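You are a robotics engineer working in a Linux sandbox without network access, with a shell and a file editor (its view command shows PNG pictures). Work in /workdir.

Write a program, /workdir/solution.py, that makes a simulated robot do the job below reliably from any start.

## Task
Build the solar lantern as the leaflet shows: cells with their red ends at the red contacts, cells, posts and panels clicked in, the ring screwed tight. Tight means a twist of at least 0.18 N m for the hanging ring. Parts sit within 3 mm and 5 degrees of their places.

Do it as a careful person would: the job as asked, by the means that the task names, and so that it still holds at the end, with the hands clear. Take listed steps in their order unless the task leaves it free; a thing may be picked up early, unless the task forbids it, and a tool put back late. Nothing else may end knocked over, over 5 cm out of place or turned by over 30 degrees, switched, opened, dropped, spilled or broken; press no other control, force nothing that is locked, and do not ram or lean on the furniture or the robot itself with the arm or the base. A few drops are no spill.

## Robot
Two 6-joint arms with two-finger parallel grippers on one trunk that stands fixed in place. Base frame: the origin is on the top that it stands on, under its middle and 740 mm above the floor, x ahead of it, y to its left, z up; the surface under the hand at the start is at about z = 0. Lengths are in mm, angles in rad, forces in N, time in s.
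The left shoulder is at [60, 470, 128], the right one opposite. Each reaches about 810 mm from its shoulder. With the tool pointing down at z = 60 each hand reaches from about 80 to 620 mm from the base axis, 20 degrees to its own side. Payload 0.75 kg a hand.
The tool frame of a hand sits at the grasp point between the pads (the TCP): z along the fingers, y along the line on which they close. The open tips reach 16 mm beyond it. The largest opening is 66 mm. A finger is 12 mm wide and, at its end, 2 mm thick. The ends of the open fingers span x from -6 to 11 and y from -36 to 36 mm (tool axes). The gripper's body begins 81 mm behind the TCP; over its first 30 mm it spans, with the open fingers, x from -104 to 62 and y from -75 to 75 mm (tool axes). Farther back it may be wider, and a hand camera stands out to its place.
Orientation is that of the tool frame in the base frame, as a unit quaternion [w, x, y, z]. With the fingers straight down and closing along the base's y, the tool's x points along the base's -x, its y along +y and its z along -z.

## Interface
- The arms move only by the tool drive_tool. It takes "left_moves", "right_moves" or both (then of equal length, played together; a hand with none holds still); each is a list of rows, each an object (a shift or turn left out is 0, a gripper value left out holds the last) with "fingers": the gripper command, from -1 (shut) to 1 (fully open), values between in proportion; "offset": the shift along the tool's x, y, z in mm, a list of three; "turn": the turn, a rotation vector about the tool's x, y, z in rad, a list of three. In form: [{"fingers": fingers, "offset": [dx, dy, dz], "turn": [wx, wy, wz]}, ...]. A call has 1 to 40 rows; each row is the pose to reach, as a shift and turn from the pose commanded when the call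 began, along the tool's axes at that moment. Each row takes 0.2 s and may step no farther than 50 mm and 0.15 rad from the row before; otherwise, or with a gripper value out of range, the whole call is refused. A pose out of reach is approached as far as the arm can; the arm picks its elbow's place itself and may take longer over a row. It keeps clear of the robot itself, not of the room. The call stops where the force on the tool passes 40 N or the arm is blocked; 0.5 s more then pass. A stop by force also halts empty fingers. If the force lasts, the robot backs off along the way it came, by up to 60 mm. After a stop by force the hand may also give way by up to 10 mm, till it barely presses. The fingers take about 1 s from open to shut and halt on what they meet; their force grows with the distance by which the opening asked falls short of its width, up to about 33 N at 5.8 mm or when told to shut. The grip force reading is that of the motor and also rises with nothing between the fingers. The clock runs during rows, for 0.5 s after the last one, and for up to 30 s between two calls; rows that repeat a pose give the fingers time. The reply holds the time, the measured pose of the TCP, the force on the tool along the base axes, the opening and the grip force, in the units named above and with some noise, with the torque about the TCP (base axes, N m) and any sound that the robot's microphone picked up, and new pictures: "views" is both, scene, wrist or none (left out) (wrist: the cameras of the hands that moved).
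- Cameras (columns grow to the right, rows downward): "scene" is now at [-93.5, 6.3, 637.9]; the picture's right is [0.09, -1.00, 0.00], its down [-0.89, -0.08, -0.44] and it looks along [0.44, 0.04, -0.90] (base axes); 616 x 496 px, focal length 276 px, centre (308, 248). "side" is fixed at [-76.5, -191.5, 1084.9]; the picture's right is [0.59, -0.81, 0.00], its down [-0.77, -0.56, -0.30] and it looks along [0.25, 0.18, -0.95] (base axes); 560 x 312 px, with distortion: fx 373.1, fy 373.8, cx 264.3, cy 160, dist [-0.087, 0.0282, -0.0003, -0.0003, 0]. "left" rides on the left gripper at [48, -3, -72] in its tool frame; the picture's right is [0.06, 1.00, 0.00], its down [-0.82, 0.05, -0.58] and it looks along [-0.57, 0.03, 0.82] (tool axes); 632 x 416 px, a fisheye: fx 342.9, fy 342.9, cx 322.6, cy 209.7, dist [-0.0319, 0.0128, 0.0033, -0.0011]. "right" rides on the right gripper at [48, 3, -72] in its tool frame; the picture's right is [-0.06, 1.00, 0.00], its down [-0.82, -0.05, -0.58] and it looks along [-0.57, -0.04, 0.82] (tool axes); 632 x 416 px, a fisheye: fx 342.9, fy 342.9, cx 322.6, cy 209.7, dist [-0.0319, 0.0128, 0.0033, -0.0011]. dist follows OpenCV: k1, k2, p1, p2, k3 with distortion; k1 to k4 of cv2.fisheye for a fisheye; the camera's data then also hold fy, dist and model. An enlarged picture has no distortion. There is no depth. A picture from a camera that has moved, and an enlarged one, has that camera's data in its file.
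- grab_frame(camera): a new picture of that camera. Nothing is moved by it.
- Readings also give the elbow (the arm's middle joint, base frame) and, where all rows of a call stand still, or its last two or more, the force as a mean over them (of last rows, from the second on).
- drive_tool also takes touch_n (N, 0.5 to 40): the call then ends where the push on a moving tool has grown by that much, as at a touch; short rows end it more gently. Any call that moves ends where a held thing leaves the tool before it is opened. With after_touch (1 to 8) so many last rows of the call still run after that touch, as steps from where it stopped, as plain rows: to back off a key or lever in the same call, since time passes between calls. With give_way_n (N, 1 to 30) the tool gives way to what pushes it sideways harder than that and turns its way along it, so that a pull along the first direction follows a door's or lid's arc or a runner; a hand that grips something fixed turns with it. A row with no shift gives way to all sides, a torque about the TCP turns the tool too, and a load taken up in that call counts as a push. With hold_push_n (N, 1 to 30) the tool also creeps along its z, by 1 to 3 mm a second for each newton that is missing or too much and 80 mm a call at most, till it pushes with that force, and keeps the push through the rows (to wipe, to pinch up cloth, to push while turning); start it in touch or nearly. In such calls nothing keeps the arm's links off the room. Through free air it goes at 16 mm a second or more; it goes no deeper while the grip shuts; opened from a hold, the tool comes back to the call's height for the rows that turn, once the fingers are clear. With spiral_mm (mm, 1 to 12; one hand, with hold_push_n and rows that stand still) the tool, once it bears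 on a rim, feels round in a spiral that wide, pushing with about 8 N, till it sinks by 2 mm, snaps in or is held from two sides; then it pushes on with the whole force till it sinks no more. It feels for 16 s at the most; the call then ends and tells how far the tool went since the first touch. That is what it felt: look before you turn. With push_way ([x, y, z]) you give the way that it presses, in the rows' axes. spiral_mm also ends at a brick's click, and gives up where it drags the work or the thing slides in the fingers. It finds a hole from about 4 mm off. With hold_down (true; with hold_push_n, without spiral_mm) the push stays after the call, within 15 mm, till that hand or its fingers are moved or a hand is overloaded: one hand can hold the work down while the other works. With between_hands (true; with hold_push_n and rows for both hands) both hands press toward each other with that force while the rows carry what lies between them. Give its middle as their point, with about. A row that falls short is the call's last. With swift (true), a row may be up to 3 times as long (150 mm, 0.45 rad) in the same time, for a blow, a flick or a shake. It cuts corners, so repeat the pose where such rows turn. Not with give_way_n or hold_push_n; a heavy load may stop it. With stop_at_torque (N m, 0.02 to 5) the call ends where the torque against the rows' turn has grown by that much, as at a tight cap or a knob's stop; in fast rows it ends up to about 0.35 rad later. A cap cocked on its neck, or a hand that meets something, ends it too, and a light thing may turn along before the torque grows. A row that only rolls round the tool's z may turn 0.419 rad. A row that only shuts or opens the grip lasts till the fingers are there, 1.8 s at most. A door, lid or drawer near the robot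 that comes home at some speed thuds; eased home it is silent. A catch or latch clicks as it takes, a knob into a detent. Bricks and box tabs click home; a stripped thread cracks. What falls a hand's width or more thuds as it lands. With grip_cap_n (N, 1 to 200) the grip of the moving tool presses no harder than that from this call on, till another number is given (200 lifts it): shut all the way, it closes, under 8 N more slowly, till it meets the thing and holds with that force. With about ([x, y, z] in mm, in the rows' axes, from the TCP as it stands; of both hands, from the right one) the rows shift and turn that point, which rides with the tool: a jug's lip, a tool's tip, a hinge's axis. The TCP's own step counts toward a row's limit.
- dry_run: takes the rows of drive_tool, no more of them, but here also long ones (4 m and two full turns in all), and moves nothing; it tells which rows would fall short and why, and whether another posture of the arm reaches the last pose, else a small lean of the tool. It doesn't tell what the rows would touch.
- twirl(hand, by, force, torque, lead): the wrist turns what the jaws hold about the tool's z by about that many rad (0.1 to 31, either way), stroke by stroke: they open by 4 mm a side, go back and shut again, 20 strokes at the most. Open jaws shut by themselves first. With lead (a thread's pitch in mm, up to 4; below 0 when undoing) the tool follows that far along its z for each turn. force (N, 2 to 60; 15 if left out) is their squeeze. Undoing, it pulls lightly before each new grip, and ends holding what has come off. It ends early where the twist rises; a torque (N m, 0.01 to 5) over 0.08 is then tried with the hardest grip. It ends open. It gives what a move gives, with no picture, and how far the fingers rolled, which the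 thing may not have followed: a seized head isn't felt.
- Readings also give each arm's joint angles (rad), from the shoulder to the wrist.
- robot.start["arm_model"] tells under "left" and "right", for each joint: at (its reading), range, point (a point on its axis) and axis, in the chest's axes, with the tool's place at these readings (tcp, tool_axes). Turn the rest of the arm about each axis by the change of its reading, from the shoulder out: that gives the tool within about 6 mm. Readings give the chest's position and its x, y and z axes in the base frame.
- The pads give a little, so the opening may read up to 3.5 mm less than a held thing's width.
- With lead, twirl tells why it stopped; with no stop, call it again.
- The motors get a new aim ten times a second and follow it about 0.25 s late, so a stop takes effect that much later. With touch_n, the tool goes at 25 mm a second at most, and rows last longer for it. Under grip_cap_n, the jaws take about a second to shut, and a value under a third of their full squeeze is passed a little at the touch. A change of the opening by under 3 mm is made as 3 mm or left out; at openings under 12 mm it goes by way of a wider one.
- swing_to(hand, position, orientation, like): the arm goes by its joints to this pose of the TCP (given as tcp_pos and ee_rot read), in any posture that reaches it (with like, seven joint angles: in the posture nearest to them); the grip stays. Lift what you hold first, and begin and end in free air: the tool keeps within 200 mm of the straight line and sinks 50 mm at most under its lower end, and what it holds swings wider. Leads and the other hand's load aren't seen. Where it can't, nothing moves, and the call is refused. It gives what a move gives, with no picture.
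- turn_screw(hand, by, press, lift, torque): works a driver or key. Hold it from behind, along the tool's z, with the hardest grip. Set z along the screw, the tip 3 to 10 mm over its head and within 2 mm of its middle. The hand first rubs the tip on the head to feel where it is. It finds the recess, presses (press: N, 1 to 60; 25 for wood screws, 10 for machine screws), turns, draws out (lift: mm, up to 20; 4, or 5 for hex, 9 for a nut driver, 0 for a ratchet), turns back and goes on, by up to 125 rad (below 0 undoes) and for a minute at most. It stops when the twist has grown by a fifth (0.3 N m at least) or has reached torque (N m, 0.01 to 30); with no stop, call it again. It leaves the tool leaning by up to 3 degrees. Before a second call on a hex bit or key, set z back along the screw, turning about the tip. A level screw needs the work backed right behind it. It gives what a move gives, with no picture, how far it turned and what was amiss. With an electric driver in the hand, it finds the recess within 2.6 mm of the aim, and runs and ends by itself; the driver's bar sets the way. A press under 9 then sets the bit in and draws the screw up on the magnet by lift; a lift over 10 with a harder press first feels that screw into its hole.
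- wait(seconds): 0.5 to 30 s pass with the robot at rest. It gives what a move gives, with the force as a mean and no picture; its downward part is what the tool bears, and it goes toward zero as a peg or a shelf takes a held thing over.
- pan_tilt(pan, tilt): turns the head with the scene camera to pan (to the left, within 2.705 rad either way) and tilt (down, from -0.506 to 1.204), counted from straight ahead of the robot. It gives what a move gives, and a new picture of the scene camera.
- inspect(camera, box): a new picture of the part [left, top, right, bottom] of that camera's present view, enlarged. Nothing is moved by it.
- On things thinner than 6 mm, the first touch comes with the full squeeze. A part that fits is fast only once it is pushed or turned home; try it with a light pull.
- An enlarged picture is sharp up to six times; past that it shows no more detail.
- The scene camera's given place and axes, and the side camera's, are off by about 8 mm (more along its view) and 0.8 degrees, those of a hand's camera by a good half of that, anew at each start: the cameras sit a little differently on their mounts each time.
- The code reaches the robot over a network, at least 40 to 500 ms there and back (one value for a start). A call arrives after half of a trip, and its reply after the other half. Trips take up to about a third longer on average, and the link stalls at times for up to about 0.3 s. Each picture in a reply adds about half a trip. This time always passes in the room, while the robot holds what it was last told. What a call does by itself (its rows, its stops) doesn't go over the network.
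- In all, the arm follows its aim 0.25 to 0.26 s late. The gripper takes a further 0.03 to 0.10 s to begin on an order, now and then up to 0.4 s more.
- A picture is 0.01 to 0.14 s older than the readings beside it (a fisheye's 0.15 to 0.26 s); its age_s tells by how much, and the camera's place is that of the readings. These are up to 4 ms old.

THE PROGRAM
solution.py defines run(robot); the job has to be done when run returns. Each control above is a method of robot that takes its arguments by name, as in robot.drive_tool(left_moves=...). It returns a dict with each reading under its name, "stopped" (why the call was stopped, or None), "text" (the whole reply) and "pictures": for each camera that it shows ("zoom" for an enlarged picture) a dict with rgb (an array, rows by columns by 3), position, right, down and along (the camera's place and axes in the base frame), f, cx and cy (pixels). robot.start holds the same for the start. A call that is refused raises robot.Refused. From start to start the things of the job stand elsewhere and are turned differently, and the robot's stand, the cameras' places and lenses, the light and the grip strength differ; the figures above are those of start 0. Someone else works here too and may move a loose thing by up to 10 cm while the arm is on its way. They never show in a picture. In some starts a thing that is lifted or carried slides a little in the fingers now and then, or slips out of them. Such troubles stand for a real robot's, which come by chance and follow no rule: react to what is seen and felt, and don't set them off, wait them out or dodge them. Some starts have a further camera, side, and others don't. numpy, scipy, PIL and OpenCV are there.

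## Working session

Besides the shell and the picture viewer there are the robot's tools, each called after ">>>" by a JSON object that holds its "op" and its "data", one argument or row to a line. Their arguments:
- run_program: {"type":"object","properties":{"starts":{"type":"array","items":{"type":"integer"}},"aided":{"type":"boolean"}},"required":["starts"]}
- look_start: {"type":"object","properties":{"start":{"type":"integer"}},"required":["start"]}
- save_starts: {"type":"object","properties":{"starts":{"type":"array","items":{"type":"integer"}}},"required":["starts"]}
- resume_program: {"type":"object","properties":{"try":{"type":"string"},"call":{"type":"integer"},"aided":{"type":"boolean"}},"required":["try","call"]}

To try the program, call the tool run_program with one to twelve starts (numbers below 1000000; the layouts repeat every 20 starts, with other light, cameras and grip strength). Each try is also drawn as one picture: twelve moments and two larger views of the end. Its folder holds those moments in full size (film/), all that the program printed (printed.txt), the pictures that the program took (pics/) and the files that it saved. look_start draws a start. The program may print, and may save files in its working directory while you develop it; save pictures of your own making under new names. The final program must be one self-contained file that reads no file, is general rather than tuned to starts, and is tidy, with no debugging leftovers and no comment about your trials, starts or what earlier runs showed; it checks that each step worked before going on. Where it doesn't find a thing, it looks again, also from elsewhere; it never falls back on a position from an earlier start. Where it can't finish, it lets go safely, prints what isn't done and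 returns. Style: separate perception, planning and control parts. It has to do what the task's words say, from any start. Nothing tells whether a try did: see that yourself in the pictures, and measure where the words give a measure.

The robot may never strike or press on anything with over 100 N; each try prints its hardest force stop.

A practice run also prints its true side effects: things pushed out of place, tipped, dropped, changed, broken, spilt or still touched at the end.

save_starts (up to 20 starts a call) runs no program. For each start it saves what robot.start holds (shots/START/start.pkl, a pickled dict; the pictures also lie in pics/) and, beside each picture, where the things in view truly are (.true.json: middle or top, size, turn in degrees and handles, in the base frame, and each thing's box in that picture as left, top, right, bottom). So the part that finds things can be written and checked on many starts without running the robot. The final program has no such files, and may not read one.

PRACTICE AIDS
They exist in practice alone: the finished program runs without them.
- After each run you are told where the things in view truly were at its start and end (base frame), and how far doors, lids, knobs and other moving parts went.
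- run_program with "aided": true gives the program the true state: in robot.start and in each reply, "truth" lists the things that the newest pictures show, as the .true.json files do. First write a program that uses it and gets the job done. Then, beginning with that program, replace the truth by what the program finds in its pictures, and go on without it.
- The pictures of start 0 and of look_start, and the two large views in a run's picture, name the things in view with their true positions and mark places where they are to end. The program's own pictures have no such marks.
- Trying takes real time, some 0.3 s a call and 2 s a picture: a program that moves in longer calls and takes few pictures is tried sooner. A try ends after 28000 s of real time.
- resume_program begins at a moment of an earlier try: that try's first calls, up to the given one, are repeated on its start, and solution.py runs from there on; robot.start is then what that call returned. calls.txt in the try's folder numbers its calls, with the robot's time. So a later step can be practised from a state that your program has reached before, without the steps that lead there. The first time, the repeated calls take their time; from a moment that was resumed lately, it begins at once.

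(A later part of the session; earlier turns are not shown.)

```bash
cd /workdir && cat src/c_track.py
```

```text
# ---------------------------------------------------------------- perception: fitting shapes to pictures

OPPONENT = np.array([[1 / 3, 1 / 3, 1 / 3], [1.3, -1.3, 0], [-0.65, -0.65, 1.3]]).T
SLIDE = 26


def tone(rgb):
    """Log brightness and two log colour ratios."""
    return np.log(np.maximum(rgb, 0) + 25.0) @ OPPONENT


class View:
    """A picture and the frame of the camera that took it."""

    def __init__(self, picture, camera):
        self.camera = camera
        self.rgb = np.asarray(picture["rgb"], np.float32)
        self.height, self.width = self.rgb.shape[:2]
        self.f = float(picture["f"])
        self.centre = np.array([picture["cx"], picture["cy"]]) - 0.5
        self.dist = np.array(picture["dist"]) if picture.get("model") == "fisheye" else None
        self.smooth = cv2.GaussianBlur(self.rgb, (0, 0), 0.7)
        self.halved, self.gradients = None, {}

    def coarser(self, level):
        """The same view at 1 / 2 ** level of its size."""
        if level == 0:
            return self
        if self.halved is None:
            half = self.halved = copy.copy(self)
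            half.smooth = cv2.pyrDown(self.smooth)
            half.height, half.width = half.smooth.shape[:2]
            half.f, half.centre, half.gradients = self.f / 2, self.centre / 2, {}
        return self.halved.coarser(level - 1)

    def slopes(self, scale):
        """The gradients of the three tones in the picture shrunk by scale, with a blank border."""
        if scale not in self.gradients:
            small = cv2.resize(self.smooth, None, fx=1 / scale, fy=1 / scale, interpolation=cv2.INTER_AREA)
            tones = cv2.GaussianBlur(tone(small).astype(np.float32), (0, 0), 0.8)
            slopes = np.dstack([cv2.Sobel(tones, cv2.CV_32F, *order) / 3 for order in ((1, 0), (0, 1))])
            self.gradients[scale] = np.pad(slopes, ((SLIDE, SLIDE + 2), (SLIDE, SLIDE + 2), (0, 0)))
        return self.gradients[scale]

    def project(self, points):
        return self.project_local(self.camera.pose.inv()(np.atleast_2d(points)))

    def project_local(self, points):
        if self.dist is None:
            return points[:, :2] / np.maximum(points[:, 2:], 1.0) * self.f + self.centre
        off_axis = np.hypot(points[:, 0], points[:, 1]) + 1e-9
        angle = np.arctan2(off_axis, points[:, 2])
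        bent = angle * np.polyval(np.r_[self.dist[::-1], 1], np.minimum(angle, 1.4) ** 2)
        return points[:, :2] * (bent / off_axis * self.f)[:, None] + self.centre

    def rays(self, pixels):
        xy = (np.atleast_2d(pixels) - self.centre) / self.f
        if self.dist is None:
            return unit(np.c_[xy, np.ones(len(xy))]) @ self.camera.pose.R.T
        bent = np.hypot(xy[:, 0], xy[:, 1]) + 1e-9
        angle = bent
        for _ in range(6):
            angle = bent / np.polyval(np.r_[self.dist[::-1], 1], angle ** 2)
        return np.c_[xy * (np.sin(angle) / bent)[:, None], np.cos(angle)] @ self.camera.pose.R.T

    def on_level(self, pixels, z):
        """Where the rays through these pixels meet the level z."""
        rays, eye = self.rays(pixels), self.camera.pose.p
        return eye + rays * ((z - eye[2]) / rays[:, 2:])

    def scale(self, body):
        """Pixels to the millimetre, at a body."""
        return self.f / np.linalg.norm(body.centre - self.camera.pose.p)

    def inside(self, pixels, margin=0):
        return ((pixels >= margin) & (pixels < [self.width - 1 - margin, self.height - 1 - margin])).all(-1)

    def colours(self, pixels):
        grid = np.asarray(pixels, np.float32).reshape(len(pixels), -1, 2)
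        return cv2.remap(self.smooth, grid, None, cv2.INTER_LINEAR, borderMode=cv2.BORDER_REPLICATE)


def cast(bodies, eye, rays):
    """What each ray meets first: its distance, expected tone, the tone's spread and the body."""
    on_table = -rays[:, 2:] * (600 + eye[2]) > eye[2]
    paint = np.where(on_table, PAINTS["table"], PAINTS["room"]).astype(float)
    depth, upward, met = np.full(len(rays), np.inf), np.ones(len(rays)), np.full(len(rays), -1)
    for index, body in enumerate(bodies):
        pose = body.pose
        reach, normal, solid = body.shape.cast(pose.inv()(eye), rays @ pose.R)
        first = reach < depth
        if first.any():
            depth[first], met[first] = reach[first], index
            upward[first] = normal[first] @ pose.R[2]
            paint[first] = np.array([PAINTS[s.paint] for s in body.shape.solids])[solid[first]]
    shade = 0.66 + 0.34 * np.maximum(upward, -0.3)
    return depth, tone(paint[:, :3] * shade[:, None]), paint[:, 3], met


class Outline:
    """Points on the edges of one body that a view should show, with the contrast expected there."""

    def __init__(self, view, body, others, spacing=5.0):
        self.view, self.body = view, body
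        shape, pose, eye = body.shape, body.pose, view.camera.pose.p
        facing = shape.normals @ pose.inv()(eye) > shape.offsets
        one, two = facing[shape.edges[:, 2]], facing[shape.edges[:, 3]]
        edges = shape.edges[np.where(shape.edges[:, 4], one != two, one | two)]
        corners = view.project(pose(shape.vertices))
        lengths = np.minimum(np.linalg.norm(corners[edges[:, 0]] - corners[edges[:, 1]], axis=1), 900)
        ends = np.cumsum(np.r_[0, lengths])
        marks = np.arange(spacing / 2, ends[-1], spacing)
        index = np.searchsorted(ends, marks, side="right") - 1
        self.ends, self.share = edges[index, :2], ((marks - ends[index]) / lengths[index])[:, None]
        start, finish = shape.vertices[self.ends[:, 0]], shape.vertices[self.ends[:, 1]]
        self.points = start + (finish - start) * self.share
        self.pixels = view.project(pose(self.points))
        along = unit(view.project(pose(self.points + 0.1 * unit(finish - start))) - self.pixels)
        self.normals = along[:, ::-1] * [1, -1]
        self.keep(view.inside(self.pixels, 4) & (view.camera.pose.inv()(pose(self.points))[:, 2] > 10))

        bodies = [body] + [b for b in others if b is not body]
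        sight = pose(self.points) - eye
        self.depth = np.linalg.norm(sight, axis=1)
        self.keep(cast(bodies, eye, unit(sight))[0] > self.depth - 0.7)
        sides = [cast(bodies, eye, view.rays(self.pixels + self.normals * step)) for step in (-1.2, 1.2)]
        self.tones = np.stack([side[1] for side in sides], 1)
        self.spread = np.stack([side[2] for side in sides], 1)
        self.contrast = self.tones[:, 1] - self.tones[:, 0]
        clear = np.linalg.norm(self.contrast, axis=1) > 0.09
        clear |= (self.spread.max(1) > 1.5) & (sides[0][3] != sides[1][3])
        for depth, _, _, met in sides:
            clear &= (met == 0) | (depth > self.depth - 4)
        self.keep(clear)

    def __len__(self):
        return len(self.points)

    def keep(self, mask):
        for name, value in list(vars(self).items()):
            if isinstance(value, np.ndarray):
                setattr(self, name, value[mask])

    def search(self, reach):
        """Find the likeliest edges of the picture across each point, up to reach pixels away."""
        steps = np.arange(-reach - 3, reach + 4)
        line = self.pixels[:, None] + self.normals[:, None] * steps[:, None]
        along = (self.normals[:, ::-1] * [1, -1])[:, None]
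        profile = sum(self.view.colours(line + along * shift) for shift in (-1.5, 0, 1.5)) / 3
        steep = np.linalg.norm((profile[:, 2:] - profile[:, :-2]) @ OPPONENT, axis=2)
        left, middle, right = steep[:, 1:-3], steep[:, 2:-2], steep[:, 3:-1]
        offsets = steps[3:-3] + 0.5 * (right - left) / np.maximum(2 * middle - left - right, 1e-3)
        tones = tone(profile)
        before, after = tones[:, 1:-5], tones[:, 5:-1]
        change = after - before
        size = np.linalg.norm(change, axis=2)
        wanted = np.linalg.norm(self.contrast, axis=1)[:, None]
        agree = (change * unit(self.contrast)[:, None]).sum(2) / (size + 1e-9)
        unsure = (self.spread.max(1) > 1.5)[:, None] & (wanted < 0.45)
        agree = np.where(unsure, np.maximum(np.abs(agree), 0.7), agree)
        worth = np.clip((agree - 0.3) / 0.55, 0, 1) * np.clip(size / (0.05 + 0.25 * wanted), 0, 1) ** 2
        for side, seen in enumerate((before, after)):
            miss = (seen - self.tones[:, side, None]) / (self.spread[:, side, None, None] * [0.55, 0.65, 0.6])
            worth = worth / (1 + (miss ** 2).sum(2) ** 2 / 4)
        worth *= (middle > left) & (middle >= right) & (middle > 2.5) & self.view.inside(line[:, 3:-3], 2)
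        best = np.argsort(-worth, axis=1)[:, :4]
        self.worth = np.take_along_axis(worth, best, 1)
        self.offsets = np.take_along_axis(offsets, best, 1)

    def match(self, sigma):
        """How far each point lies from its edge, and how much that counts."""
        moved = ((self.view.project(self.body.pose(self.points)) - self.pixels) * self.normals).sum(1)
        miss = self.offsets - moved[:, None]
        weight = self.worth * np.exp(-0.5 * (miss / sigma) ** 2)
        total = weight.sum(1)
        return (weight * miss).sum(1) / (total + 1e-12), total / (total + 0.15)

    def jacobian(self, nodes, normals=None):
        """Pixels across the edge for each twist of each free frame."""
        normals = self.normals if normals is None else normals
        world = self.body.pose(self.points)
        here = self.view.project(world)
        slope = np.stack([((self.view.project(world + 0.05 * axis) - here) * normals).sum(1) / 0.05
                          for axis in np.eye(3)], 1)
        carriers, holders = self.body.chain(), self.view.camera.chain()
        J = np.zeros((len(world), 6 * len(nodes)))
        for i, node in enumerate(nodes):
            sign = (node in carriers) - (node in holders)
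            if sign:
                pose = node.pose
                J[:, 6 * i:6 * i + 6] = sign * np.c_[slope @ pose.R, np.cross(world - pose.p, slope) @ pose.R]
        return J

    def noise(self):
        """Pixel error of one point, widened since neighbours err together."""
        return 2.5 * np.hypot(0.4, 0.1 * self.view.f / self.depth)

    def trust(self):
        """Bold edges count more than faint creases."""
        return np.clip(np.linalg.norm(self.contrast, axis=1) / 0.5, 0.3, 1.3)

    def support(self):
        """The share of the points that lie on a fitting edge."""
        if not len(self):
            return 0.0
        tolerance = np.hypot(1.0, 0.3 * self.view.f / self.depth)[:, None]
        return float(np.average(self.match(tolerance)[1] > 0.5, weights=self.trust()))


def spread(xy=0.0, z=0.0, lean=0.0, yaw=0.0):
    """Standard deviations (mm, degrees) of a frame along and about its own axes."""
    return np.r_[np.ones(2) * xy, z, np.radians(np.r_[np.ones(2) * lean, yaw])] + 1e-5


class Fit:
    """Moves free frames so that the shapes' edges fall on the pictures' edges."""

    def __init__(self, free, others):
        self.nodes = list(free)
        self.others = others
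        self.priors = [node.local for node in self.nodes]
        self.stiffness = 1 / np.concatenate([free[node] for node in self.nodes]) ** 2
        self.outlines = []
        self.covariance = np.diag(1 / self.stiffness)

    def state(self):
        return [node.local for node in self.nodes]

    def restore(self, state):
        for node, local in zip(self.nodes, state):
            node.local = local

    def drift(self):
        return np.concatenate([prior.twist_to(node.local) for prior, node in zip(self.priors, self.nodes)])

    def step(self, rows):
        H, g = np.diag(self.stiffness), -self.stiffness * self.drift()
        for J, miss, weight in rows:
            H += J.T @ (J * weight[:, None])
            g += J.T @ (miss * weight)
        self.covariance = np.linalg.inv(H)
        for node, twist in zip(self.nodes, (self.covariance @ g).reshape(-1, 6)):
            node.local = node.local.nudged(twist)

    def trace(self, sights, spacing):
        outlines = [Outline(view, body, self.others, spacing) for view, bodies in sights for body in bodies]
        return [outline for outline in outlines if len(outline)]

    def refine(self, sights, play=1.0, finest=True):
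        """sights pairs each view with the bodies to fit in it; play is how far off they may be, in mm."""
        passes = [play / 2 ** i for i in range(8) if i == 0 or play / 2 ** i > 0.45]
        for error in passes[:None if finest else 3]:
            self.outlines, reaches = [], []
            for view, bodies in sights:
                for body in bodies:
                    pixels = error * view.scale(body)
                    level = int(np.clip(np.ceil(np.log2(pixels / 6)), 0, 3))
                    for outline in self.trace([(view.coarser(level), [body])], 3.0 if level else 4.5):
                        reaches.append(int(np.clip(1.5 * pixels / 2 ** level + 1, 3, 14)))
                        outline.search(reaches[-1])
                        self.outlines.append(outline)
            jacobians = [outline.jacobian(self.nodes) for outline in self.outlines]
            for share in np.linspace(1, 0, 7):
                rows = []
                for outline, J, reach in zip(self.outlines, jacobians, reaches):
                    sigma = 0.9 * (reach / 1.8) ** share
                    miss, weight = outline.match(sigma)
                    rows.append((J, miss, weight * outline.trust() / (outline.noise() ** 2 + sigma ** 2)))
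                self.step(rows)
        return self

    def support(self, bodies=None, view=None):
        """Share and number of the traced points that the pictures bear out; of some bodies or one view, if those are named."""
        chosen = [o for o in self.outlines if (bodies is None or o.body in bodies) and (view is None or o.view.camera is view.camera)]
        found = sum(o.support() * len(o) for o in chosen)
        return found / max(1, sum(map(len, chosen))), found

    def merit(self, view):
        """A view's support, marked down if it rests on few points."""
        share, count = self.support(view=view)
        return share * count / (count + 40)

    def strain(self):
        """The farthest drift of a free frame, in standard deviations."""
        return np.abs(self.drift() * np.sqrt(self.stiffness)).max()

    def shifts(self, view, bodies, reach, count):
        """Slide the bodies' outline over the picture: its best shifts and their scores."""
        scale = max(1.0, reach / SLIDE)
        outlines = self.trace([(view, bodies)], 2.5 * scale + 2)
        if sum(map(len, outlines)) < 8:
            return outlines, []
        r = int(reach / scale + 1e-6)
        slopes = view.slopes(scale)[SLIDE - r:, SLIDE - r:]
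        score = np.zeros((2 * r + 1, 2 * r + 1), np.float32)
        for o in outlines:
            wanted = np.linalg.norm(o.contrast, axis=1)
            filters = (o.normals[:, :, None] * unit(o.contrast)[:, None]).reshape(-1, 6).astype(np.float32)
            for (u, v), mix, size in zip(np.round((o.pixels + 0.5) / scale - 0.5).astype(int), filters, wanted):
                window = slopes[v:v + 2 * r + 1, u:u + 2 * r + 1]
                score += np.clip(window @ mix / (0.04 + 0.35 * size), -0.2, 1) * min(1.0, 0.3 + size)
        score /= sum(map(len, outlines)) + 10
        rows, columns = np.nonzero(score == cv2.dilate(score, np.ones((5, 5), np.uint8)))
        best = np.argsort(-score[rows, columns])[:count]
        return outlines, [(score[rows[i], columns[i]], (np.array([columns[i], rows[i]]) - r) * scale) for i in best]

    def follow(self, outlines, shift):
        """Move the free frames so that the outlines shift by so many pixels."""
        count = sum(map(len, outlines))
        for _ in range(3):
            rows = []
            for o in outlines:
                miss = o.pixels + shift - o.view.project(o.body.pose(o.points))
                for axis in range(2):
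                    J = o.jacobian(self.nodes, np.tile(np.eye(2)[axis], (len(o), 1)))
                    rows.append((J, miss[:, axis], np.full(len(o), 1.0 / count)))
            self.step(rows)

    def acquire(self, view, bodies, reach, variants=(), tries=3, play=5.0):
        """Search widely. Each variant is a frame and a twist to try on it first."""
        start, found = self.state(), []
        for node, twist in [(self.nodes[0], np.zeros(6))] + list(variants):
            self.restore(start)
            node.local = node.local.nudged(twist)
            outlines, peaks = self.shifts(view, bodies, reach, 2)
            found += [(score, shift, outlines, self.state()) for score, shift in peaks]
        best, priors = (-1, start), self.priors
        for _, shift, outlines, state in sorted(found, key=lambda entry: -entry[0])[:tries]:
            self.restore(state)
            self.priors = state
            self.follow(outlines, shift)
            self.priors = priors
            self.refine([(view, bodies)], play, finest=False)
            share, count = self.support()
            merit = share * np.sqrt(count) * np.exp(-0.01 * (self.stiffness * self.drift() ** 2).sum())
            if merit > best[0]:
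                best = merit, self.state()
        self.restore(best[1])
        return self.refine([(view, bodies)])
```

```bash
cd /workdir && cat src/b_kit.py src/a_geom.py
```

```text
# ---------------------------------------------------------------- the kit's parts and the gripper

# Red, green, blue of a face turned up, and how freely its look may vary.
PAINTS = {
    "table": (112, 120, 126, 1.6), "room": (140, 140, 135, 2.5), "slate": (85, 97, 108, 1.0),
    "green": (46, 138, 73, 1.3), "white": (208, 213, 212, 1.0), "hole": (75, 78, 78, 1.4),
    "yellow": (220, 208, 25, 1.2), "ochre": (130, 120, 15, 1.4), "gold": (205, 170, 40, 1.2),
    "red": (205, 50, 48, 1.2), "teal": (55, 165, 170, 1.2), "black": (42, 42, 41, 1.0),
    "frost": (250, 255, 255, 1.2), "grey": (150, 158, 156, 1.2), "paper": (225, 222, 210, 1.2),
    "mirror": (175, 175, 172, 1.3), "steel": (150, 155, 152, 2.0), "thread": (205, 203, 203, 1.6),
    "rust": (170, 75, 50, 1.8), "solar": (62, 55, 72, 1.6), "groove": (22, 22, 22, 1.0),
    "casing": (62, 60, 58, 1.0),
}
SIDES = (-1, 1)
ROD_TOP = 160.0
FINGERTIP = np.array([2.0, 0.0, 16.0])
PINCH = Pose([2.0, 0.0, 10.0])
WIDEST = 66.0


def taper(lower, upper, paint, **options):
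    return Solid(oblong(*lower), oblong(*upper), paint, **options)


def spot(radius, z, paint):
    return drum(radius, (z, z + 0.05), paint, corners=20, rims=(False, True))


def base_shape():
    solids = [block(both(56), both(46), (0, 5), "green"),
              drum(3, (3, 145), "steel", corners=16, rims=(False, False)),
              drum(3, (145, ROD_TOP - 1.2), "thread", corners=16, rims=(False, False)),
              drum(3, (ROD_TOP - 1.2, ROD_TOP), "thread", 2, corners=16, rims=(False, True)),
              block(both(11), (-48, -46), (9, 19), "black", seen=False)]
    for s in SIDES:
        end, side = (s * 56, s * 52.9), (s * 46, s * 42.9)
        solids += [block(end, both(46), (0, 25.7), "green"), block(both(56), side, (0, 25.7), "green"),
                   taper((end, both(46), 25.7), ((s * 56, s * 53.9), both(46), 27.1), "green"),
                   taper((both(56), side, 25.7), (both(56), (s * 46, s * 43.9), 27.1), "green")]
        for y in (-21, 21):
            xs, ys = (s * 33.2, s * 34.8), (y - 7, y + 7)
            solids += [block(xs, ys, (5, 18), "rust" if s > 0 else "green"),
                       taper((xs, ys, 18), ((s * 33.75, xs[1]), ys, 19.2), "red" if s > 0 else "frost")]
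            solids += [block((s * 23, s * 25), (y + t * 9.5, y + t * 12.5), (5, 17), "green") for t in SIDES]
    return Shape(solids)


def cell_shape():
    lying = Pose(R=rot_y(90))
    return Shape([drum(9, (-32.5, 24.3), "teal", at=lying), drum(9, (24.3, 31.3), "red", at=lying)])


def deck_shape():
    sockets = [block(both(4.4), both(4.4), (16, 16.05), "hole", at=flat(s * 46, t * 36), rims=(False, True))
               for s in SIDES for t in SIDES]
    return Shape([block(both(56), both(46), (4, 16), "white"), drum(13, (16, 28), "white"), spot(3.7, 28, "hole"),
                  block(both(52), both(42), (0, 4), "white", seen=False)] + sockets)


def column_shape():
    strips = [block((10, 12.6), both(2.2), (7.5, 49), "gold", at=flat(0, 0, 0, a)) for a in range(0, 360, 45)]
    return Shape([drum(12, (0, 56), "grey"), spot(3.9, 56, "hole")] + strips)


def cone_shape():
    return Shape([drum(23, (0, 13.9), "slate", rims=(False, False)),
                  drum(23, (13.9, 14), "mirror", rims=(False, True)), spot(3.7, 14, "black")])


def post_shape():
    solids = [block(both(3), both(3), (8, 93), "groove"), block(both(4), both(4), (0, 8), "black")]
    for s in SIDES:
        for t in SIDES:
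            rib = (s * 1.9, s * 6), (t * 1.9, t * 6)
            solids += [block(*rib, (8, 90), "black"),
                       taper((*rib, 90), ((s * 3.55, s * 6), (t * 3.55, t * 6), 93), "black")]
    return Shape(solids)


def pane_shape(width):
    full, blunt = (both(width / 2), both(1.5)), (both(width / 2 - 0.75), both(0.75))
    return Shape([block(*full, (3, 80), "frost"), taper((*full, 80), (*blunt, 83), "frost", smooth=True, rims=(False, "soft")),
                  taper((*blunt, 0), (*full, 3), "frost", smooth=True, rims=("soft", False))])


def roof_shape():
    return Shape([block(both(60), both(50), (5.5, 10.6), "yellow"), drum(13, (10.6, 23), "yellow"), spot(3.7, 23, "ochre")])


def seal_shape():
    return Shape([drum(11, (0, 8), "red"), spot(4, 8, "hole")])


def ring_shape():
    section = circle(4, 0, 12) + [14.9, 0, 0]
    turns = [section @ rot_y(a).T + [0, 0, 31.3] for a in np.linspace(0, 360, 19)]
    hoop = [Solid(a, b, "black", smooth=True, rims=(False, False)) for a, b in zip(turns, turns[1:])]
    return Shape(hoop + [drum(11, (0, 14), "black")])


def panel_shape():
    return Shape([block(both(45), both(13), (0, 5), "solar")])


def leaflet_shape():
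    return Shape([block((0, 2), both(214), (0, 296), "paper", at=Pose(R=rot_y(35)))])


def foot_shape():
    return Shape([drum(110, (0, 11), "casing", corners=8, at=flat(0, 0, 0, 22.5)),
                  drum(68, (11, 80), "casing", corners=16), drum(58, (80, 160), "casing", corners=12),
                  block((-190, -70), both(55), (0, 70), "casing")])


def mast_shape():
    return Shape([drum(48, (0, 12), "grey", corners=12),
                  block(both(20), both(20), (0, 450), "casing", at=Pose(R=rot_y(-13)))])


def finger_shape(side):
    def section(back, xs):
        return oblong(xs, (side * 0.07 * back, side * (1.3 + 0.38 * back)), FINGERTIP[2] - back)

    tip, middle, knuckle = section(0, (-3.1, 7.0)), section(34, (-13, 14.8)), section(60, (-27, 31))
    return Shape([Solid(tip, middle, "black", rims=(True, False)), Solid(middle, knuckle, "black", seen=False),
                  block((-27, 31), (side * 4, side * 26), (-44, -77), "black", seen=False)])


def palm_shape():
    boxes = [(both(22), both(75), (-77, -110)), (both(30), both(30), (-110, -215)),
             ((-50, -107), both(22), (-103, -152))]
    bracket = taper(((-20, -22), both(12), -81), ((-20, -90), both(12), -106), "black", seen=False)
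    return Shape([block(*box, "black", seen=False) for box in boxes] + [bracket])


def lens_shape():
    return Shape([block(both(9), both(9), (-17, 0), "black", seen=False)])


def hand_down(yaw, tilt=0.0):
    """Fingers down, the camera on the side named by yaw, the wrist leaning that way by tilt."""
    return rot_z(yaw) @ rot_y(tilt) @ rot_x(180)


def grip(x, z, yaw=0.0, tilt=0.0):
    """The tool's pose in a part's frame: fingertips at height z, and x along yaw from its middle."""
    R = hand_down(yaw, tilt)
    return Pose(rot_z(yaw) @ [x, 0, z] - R @ FINGERTIP, R)


def turns(step):
    return [rot_z(a) for a in np.arange(0, 360, step)]


def leaning(x, z, tilts, yaws=(0,)):
    """Grips x off a part's middle, on either side, with the wrist leaning outward and the lowest fingertip corner at z."""
    return [grip(s * x, z + 5 * np.sin(np.radians(tilt)), yaw, s * tilt)
            for yaw in yaws for tilt in tilts for s in (SIDES if x or tilt else (1,))]


@dataclass(eq=False)
class Kind:
    name: str
    shape: Shape
    key: str            # the paint by which it is spotted
    period: float       # it looks the same after a turn by so many degrees; 0 if it is round
    rest: float         # height of its frame as it waits on a tray
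    width: float = 0.0  # across the grip
    grips: list = field(default_factory=list)
    alike: tuple = ()   # turns in its own frame that make no difference to the build
    entry: float = 0.0  # height over its seat at which it first meets the lantern
    marks: tuple = ()   # the kinds of part by which its seat is sighted
    click: float = 0.0  # the hardest push, in N, that its click fit may take; 0 if it has none
    hover: float = 10.0  # height over its entry from which it is sighted
    spare: list = field(default_factory=list)   # grips that only serve to move it elsewhere
    wobble: float = 0.0     # by how many degrees it may lean about its length as it waits
    stand: float = 0.0  # height of its frame on the bare work top; None if it would topple there


LEAFLET = Kind("leaflet", leaflet_shape(), "paper", 180, 12)
BASE = Kind("base", base_shape(), "green", 360, 1, 6, leaning(0, 144, (0, 20), range(0, 180, 45)), turns(360), stand=1)
CELL = Kind("cell", cell_shape(), "teal", 360, 20, 18, leaning(10, -4.5, [23], (0, 180)),
            [rot_x(a) for a in (0, -4, 4)], 14, [BASE], click=34, stand=9)
DECK = Kind("deck", deck_shape(), "white", 180, 8, 26, [grip(-2, 20.5, yaw, 29) for yaw in range(0, 360, 30)],
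            turns(180), ROD_TOP - 27, [BASE])
COLUMN = Kind("LED column", column_shape(), "gold", 45, 8, 25, leaning(0, 36, (0, 12)), turns(45), ROD_TOP - 51, [BASE, DECK])
CONE = Kind("mirror cone", cone_shape(), "mirror", 0, 8, 46, leaning(0, 5, (0, 12)), turns(30), ROD_TOP - 107, [BASE, DECK, COLUMN])
POST = Kind("post", post_shape(), "black", 90, 9, 12, leaning(0, 73, (0, 12)), turns(90), 8, [DECK], click=22, hover=22)
WIDE_PANE = Kind("wide pane", pane_shape(85), "frost", 180, 8, 3, leaning(12, 69, (0, 15)), turns(180), 85, [DECK, POST], wobble=2, stand=None)
NARROW_PANE = Kind("narrow pane", pane_shape(65), "frost", 180, 8, 3, leaning(0, 66, (0, 15)) + leaning(0, 52, (0, 15)),
                   turns(180), 85, [DECK, POST], wobble=2, stand=None)
ROOF = Kind("roof", roof_shape(), "yellow", 180, 8, 26, leaning(0, 14, (0, 12), range(0, 180, 30)), turns(180),
            ROD_TOP - 118.2, [BASE, DECK, POST])
SEAL = Kind("seal", seal_shape(), "red", 0, 8, 22, leaning(0, 2, (0, 15)), turns(30), ROD_TOP - 141.2, [BASE, ROOF])
RING = Kind("ring", ring_shape(), "black", 180, 8, 8, [grip(2, 24)], turns(180), ROD_TOP - 154, [BASE, ROOF, SEAL],
            spare=leaning(0, 34, (15, 22)))
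PANEL = Kind("solar panel", panel_shape(), "solar", 180, 16, 26, leaning(30, 1, (0, 10, 20)) + leaning(38, 1, (0, 10)),
             turns(180), 2, [ROOF], click=34)

# The leaflet's steps: each part and its seat in the base's frame.
STEPS = ([(CELL, flat(0, y, 14.6)) for y in (21, -21)]
         + [(DECK, flat(0, 0, 23)), (COLUMN, flat(0, 0, 51)), (CONE, flat(0, 0, 107))]
         + [(POST, flat(s * 46, t * 36, 30.6)) for s in (1, -1) for t in (1, -1)]
         + [(WIDE_PANE, flat(0, t * 36, 39)) for t in (1, -1)]
         + [(NARROW_PANE, flat(s * 46, 0, 39, 90)) for s in (1, -1)]
         + [(ROOF, flat(0, 0, 118.2)), (SEAL, flat(0, 0, 141.2)), (RING, flat(0, 0, 154))]
         + [(PANEL, flat(0, y, 128.8)) for y in (31, -31)])
import contextlib
import copy
import itertools
from dataclasses import dataclass, field

import cv2
import numpy as np
from scipy.optimize import least_squares
from scipy.spatial.transform import Rotation

# ---------------------------------------------------------------- geometry


def rot(vector):
    return cv2.Rodrigues(np.array(vector, float))[0]


def rot_x(degrees):
    return rot([np.radians(degrees), 0, 0])


def rot_y(degrees):
    return rot([0, np.radians(degrees), 0])


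def rot_z(degrees):
    return rot([0, 0, np.radians(degrees)])


def rotvec(matrix):
    return Rotation.from_matrix(matrix).as_rotvec()


def from_axes(x, y, z):
    """The rotation nearest to three rounded axes."""
    u, _, v = np.linalg.svd(np.array([x, y, z], float).T)
    return u @ v


def unit(v):
    v = np.asarray(v, float)
    return v / (np.linalg.norm(v, axis=-1, keepdims=True) + 1e-12)


def wrap(degrees, period=360.0):
    return (degrees + period / 2) % period - period / 2


class Pose:
    """A rigid placement: a @ b chains two of them, a(points) maps points."""

    def __init__(self, p=(0, 0, 0), R=None):
        self.p = np.array(p, float)
        self.R = np.eye(3) if R is None else np.array(R, float)

    def __matmul__(self, other):
        return Pose(self.R @ other.p + self.p, self.R @ other.R)

    def __call__(self, points):
        return np.asarray(points, float) @ self.R.T + self.p

    def inv(self):
        return Pose(-self.R.T @ self.p, self.R.T)

    def shifted(self, shift):
        return Pose(self.p + shift, self.R)

    def raised(self, height):
        return self.shifted([0, 0, height])

    def nudged(self, twist):
        return self @ Pose(twist[:3], rot(twist[3:]))

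    def twist_to(self, other):
        step = self.inv() @ other
        return np.r_[step.p, rotvec(step.R)]

    def toward(self, other, share):
        return self.nudged(self.twist_to(other) * share)

    @property
    def yaw(self):
        return np.degrees(np.arctan2(self.R[1, 0], self.R[0, 0]))

    @property
    def lean(self):
        return np.degrees(np.arccos(np.clip(self.R[2, 2], -1, 1)))


def flat(x, y, z=0.0, yaw=0.0):
    return Pose([x, y, z], rot_z(yaw))


def gap(a, b):
    """Distance in mm and angle in degrees between two poses."""
    twist = a.twist_to(b)
    return np.linalg.norm(twist[:3]), np.degrees(np.linalg.norm(twist[3:]))


class Solid:
    """A convex solid lofted between two outlines with equally many corners.

    The edges of smooth sides and of soft rims show only against what lies behind them."""

    def __init__(self, lower, upper, paint, smooth=False, rims=(True, True), seen=True):
        n = len(lower)
        self.vertices = np.vstack([lower, upper]).astype(float)
        self.paint = paint
        lower, upper = self.vertices[:n], self.vertices[n:]
        nxt = np.roll(np.arange(n), -1)
        caps = [np.cross(ring - ring[0], ring[nxt] - ring[0]).sum(0) for ring in (lower, upper)]
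        normals = unit(np.vstack([np.cross(upper[nxt] - lower, upper - lower[nxt])] + caps))
        anchors = np.vstack([lower, lower[:1], upper[:1]])
        outward = ((anchors - self.vertices.mean(0)) * normals).sum(1) > 0
        self.normals = np.where(outward[:, None], normals, -normals)
        self.offsets = (self.vertices @ self.normals.T).max(0)
        edges = []
        for i in range(n if seen else 0):
            edges.append((i, i + n, i, (i - 1) % n, smooth))
            if rims[0]:
                edges.append((i, nxt[i], i, n, rims[0] == "soft"))
            if rims[1]:
                edges.append((i + n, nxt[i] + n, i, n + 1, rims[1] == "soft"))
        self.edges = np.array(edges, int).reshape(-1, 5)

    def skin(self):
        """Points along all edges, 3 mm apart at most."""
        lower, upper = np.split(self.vertices, 2)
        starts = np.vstack([lower, lower, upper])
        ends = np.vstack([upper, np.roll(lower, 1, 0), np.roll(upper, 1, 0)])
        return np.vstack([np.linspace(a, b, int(np.linalg.norm(b - a) / 3) + 2) for a, b in zip(starts, ends)])


def oblong(xs, ys, z):
    (x0, x1), (y0, y1) = sorted(xs), sorted(ys)
    return np.array([[x0, y0, z], [x1, y0, z], [x1, y1, z], [x0, y1, z]], float)


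def circle(radius, z, corners=32):
    a = np.arange(corners) * 2 * np.pi / corners
    return np.c_[radius * np.cos(a), radius * np.sin(a), np.full(corners, float(z))]


def block(xs, ys, zs, paint, at=Pose(), **options):
    return Solid(at(oblong(xs, ys, zs[0])), at(oblong(xs, ys, zs[1])), paint, **options)


def drum(radius, zs, paint, top_radius=None, at=Pose(), corners=32, **options):
    upper = circle(radius if top_radius is None else top_radius, zs[1], corners)
    return Solid(at(circle(radius, zs[0], corners)), at(upper), paint, smooth=True, **options)


def both(half):
    return -half, half


class Shape:
    """The solids of one rigid thing, packed into arrays."""

    def __init__(self, solids):
        self.solids = solids
        first_vertex = np.cumsum([0] + [len(s.vertices) for s in solids])
        self.first_face = np.cumsum([0] + [len(s.normals) for s in solids])[:-1]
        self.vertices = np.vstack([s.vertices for s in solids])
        self.normals = np.vstack([s.normals for s in solids])
        self.offsets = np.concatenate([s.offsets for s in solids])
        self.edges = np.vstack([s.edges + [v, v, f, f, 0]
                                for s, v, f in zip(solids, first_vertex, self.first_face)])
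        self.centre = (self.vertices.min(0) + self.vertices.max(0)) / 2
        self.radius = np.linalg.norm(self.vertices - self.centre, axis=1).max()
        dots = np.vstack([s.skin() for s in solids])
        self.skin = dots[np.unique(np.round(dots / 2.5), axis=0, return_index=True)[1]]

    def cast(self, origin, rays):
        """Distance, surface normal and solid of the first hit of each ray."""
        count = len(rays)
        depth, normal, which = np.full(count, np.inf), np.zeros((count, 3)), np.zeros(count, int)
        to_centre = self.centre - origin
        near = np.flatnonzero(np.linalg.norm(np.cross(rays, to_centre), axis=1) < self.radius)
        if len(near):
            slope = (self.normals @ rays[near].T).astype(np.float32)
            slope[np.abs(slope) < 1e-9] = 1e-9
            reach = (self.offsets - self.normals @ origin).astype(np.float32)[:, None] / slope
            entering = np.where(slope < 0, reach, -np.inf)
            enter = np.maximum.reduceat(entering, self.first_face)
            leave = np.minimum.reduceat(np.where(slope > 0, reach, np.inf), self.first_face)
            enter = np.where((enter < leave) & (enter > 0), enter, np.inf)
            depth[near], which[near] = enter.min(0), enter.argmin(0)
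            normal[near] = self.normals[(entering == enter.min(0)).argmax(0)]
        return depth, normal, which

    def clearance(self, points):
        """A lower bound of each point's distance from the shape; negative inside."""
        beyond = self.normals @ points.T - self.offsets[:, None]
        return np.maximum.reduceat(beyond, self.first_face).min(0)


class Body:
    """A frame in a tree of frames, with or without a shape."""

    def __init__(self, shape=None, local=None, parent=None):
        self.shape, self.parent = shape, parent
        self.local = local or Pose()

    @property
    def pose(self):
        return self.local if self.parent is None else self.parent.pose @ self.local

    @property
    def centre(self):
        return self.pose(self.shape.centre)

    def place(self, pose):
        self.local = pose if self.parent is None else self.parent.pose.inv() @ pose

    def attach(self, parent):
        pose = self.pose
        self.parent = parent
        self.place(pose)

    def chain(self):
        return [self] + (self.parent.chain() if self.parent else [])
```

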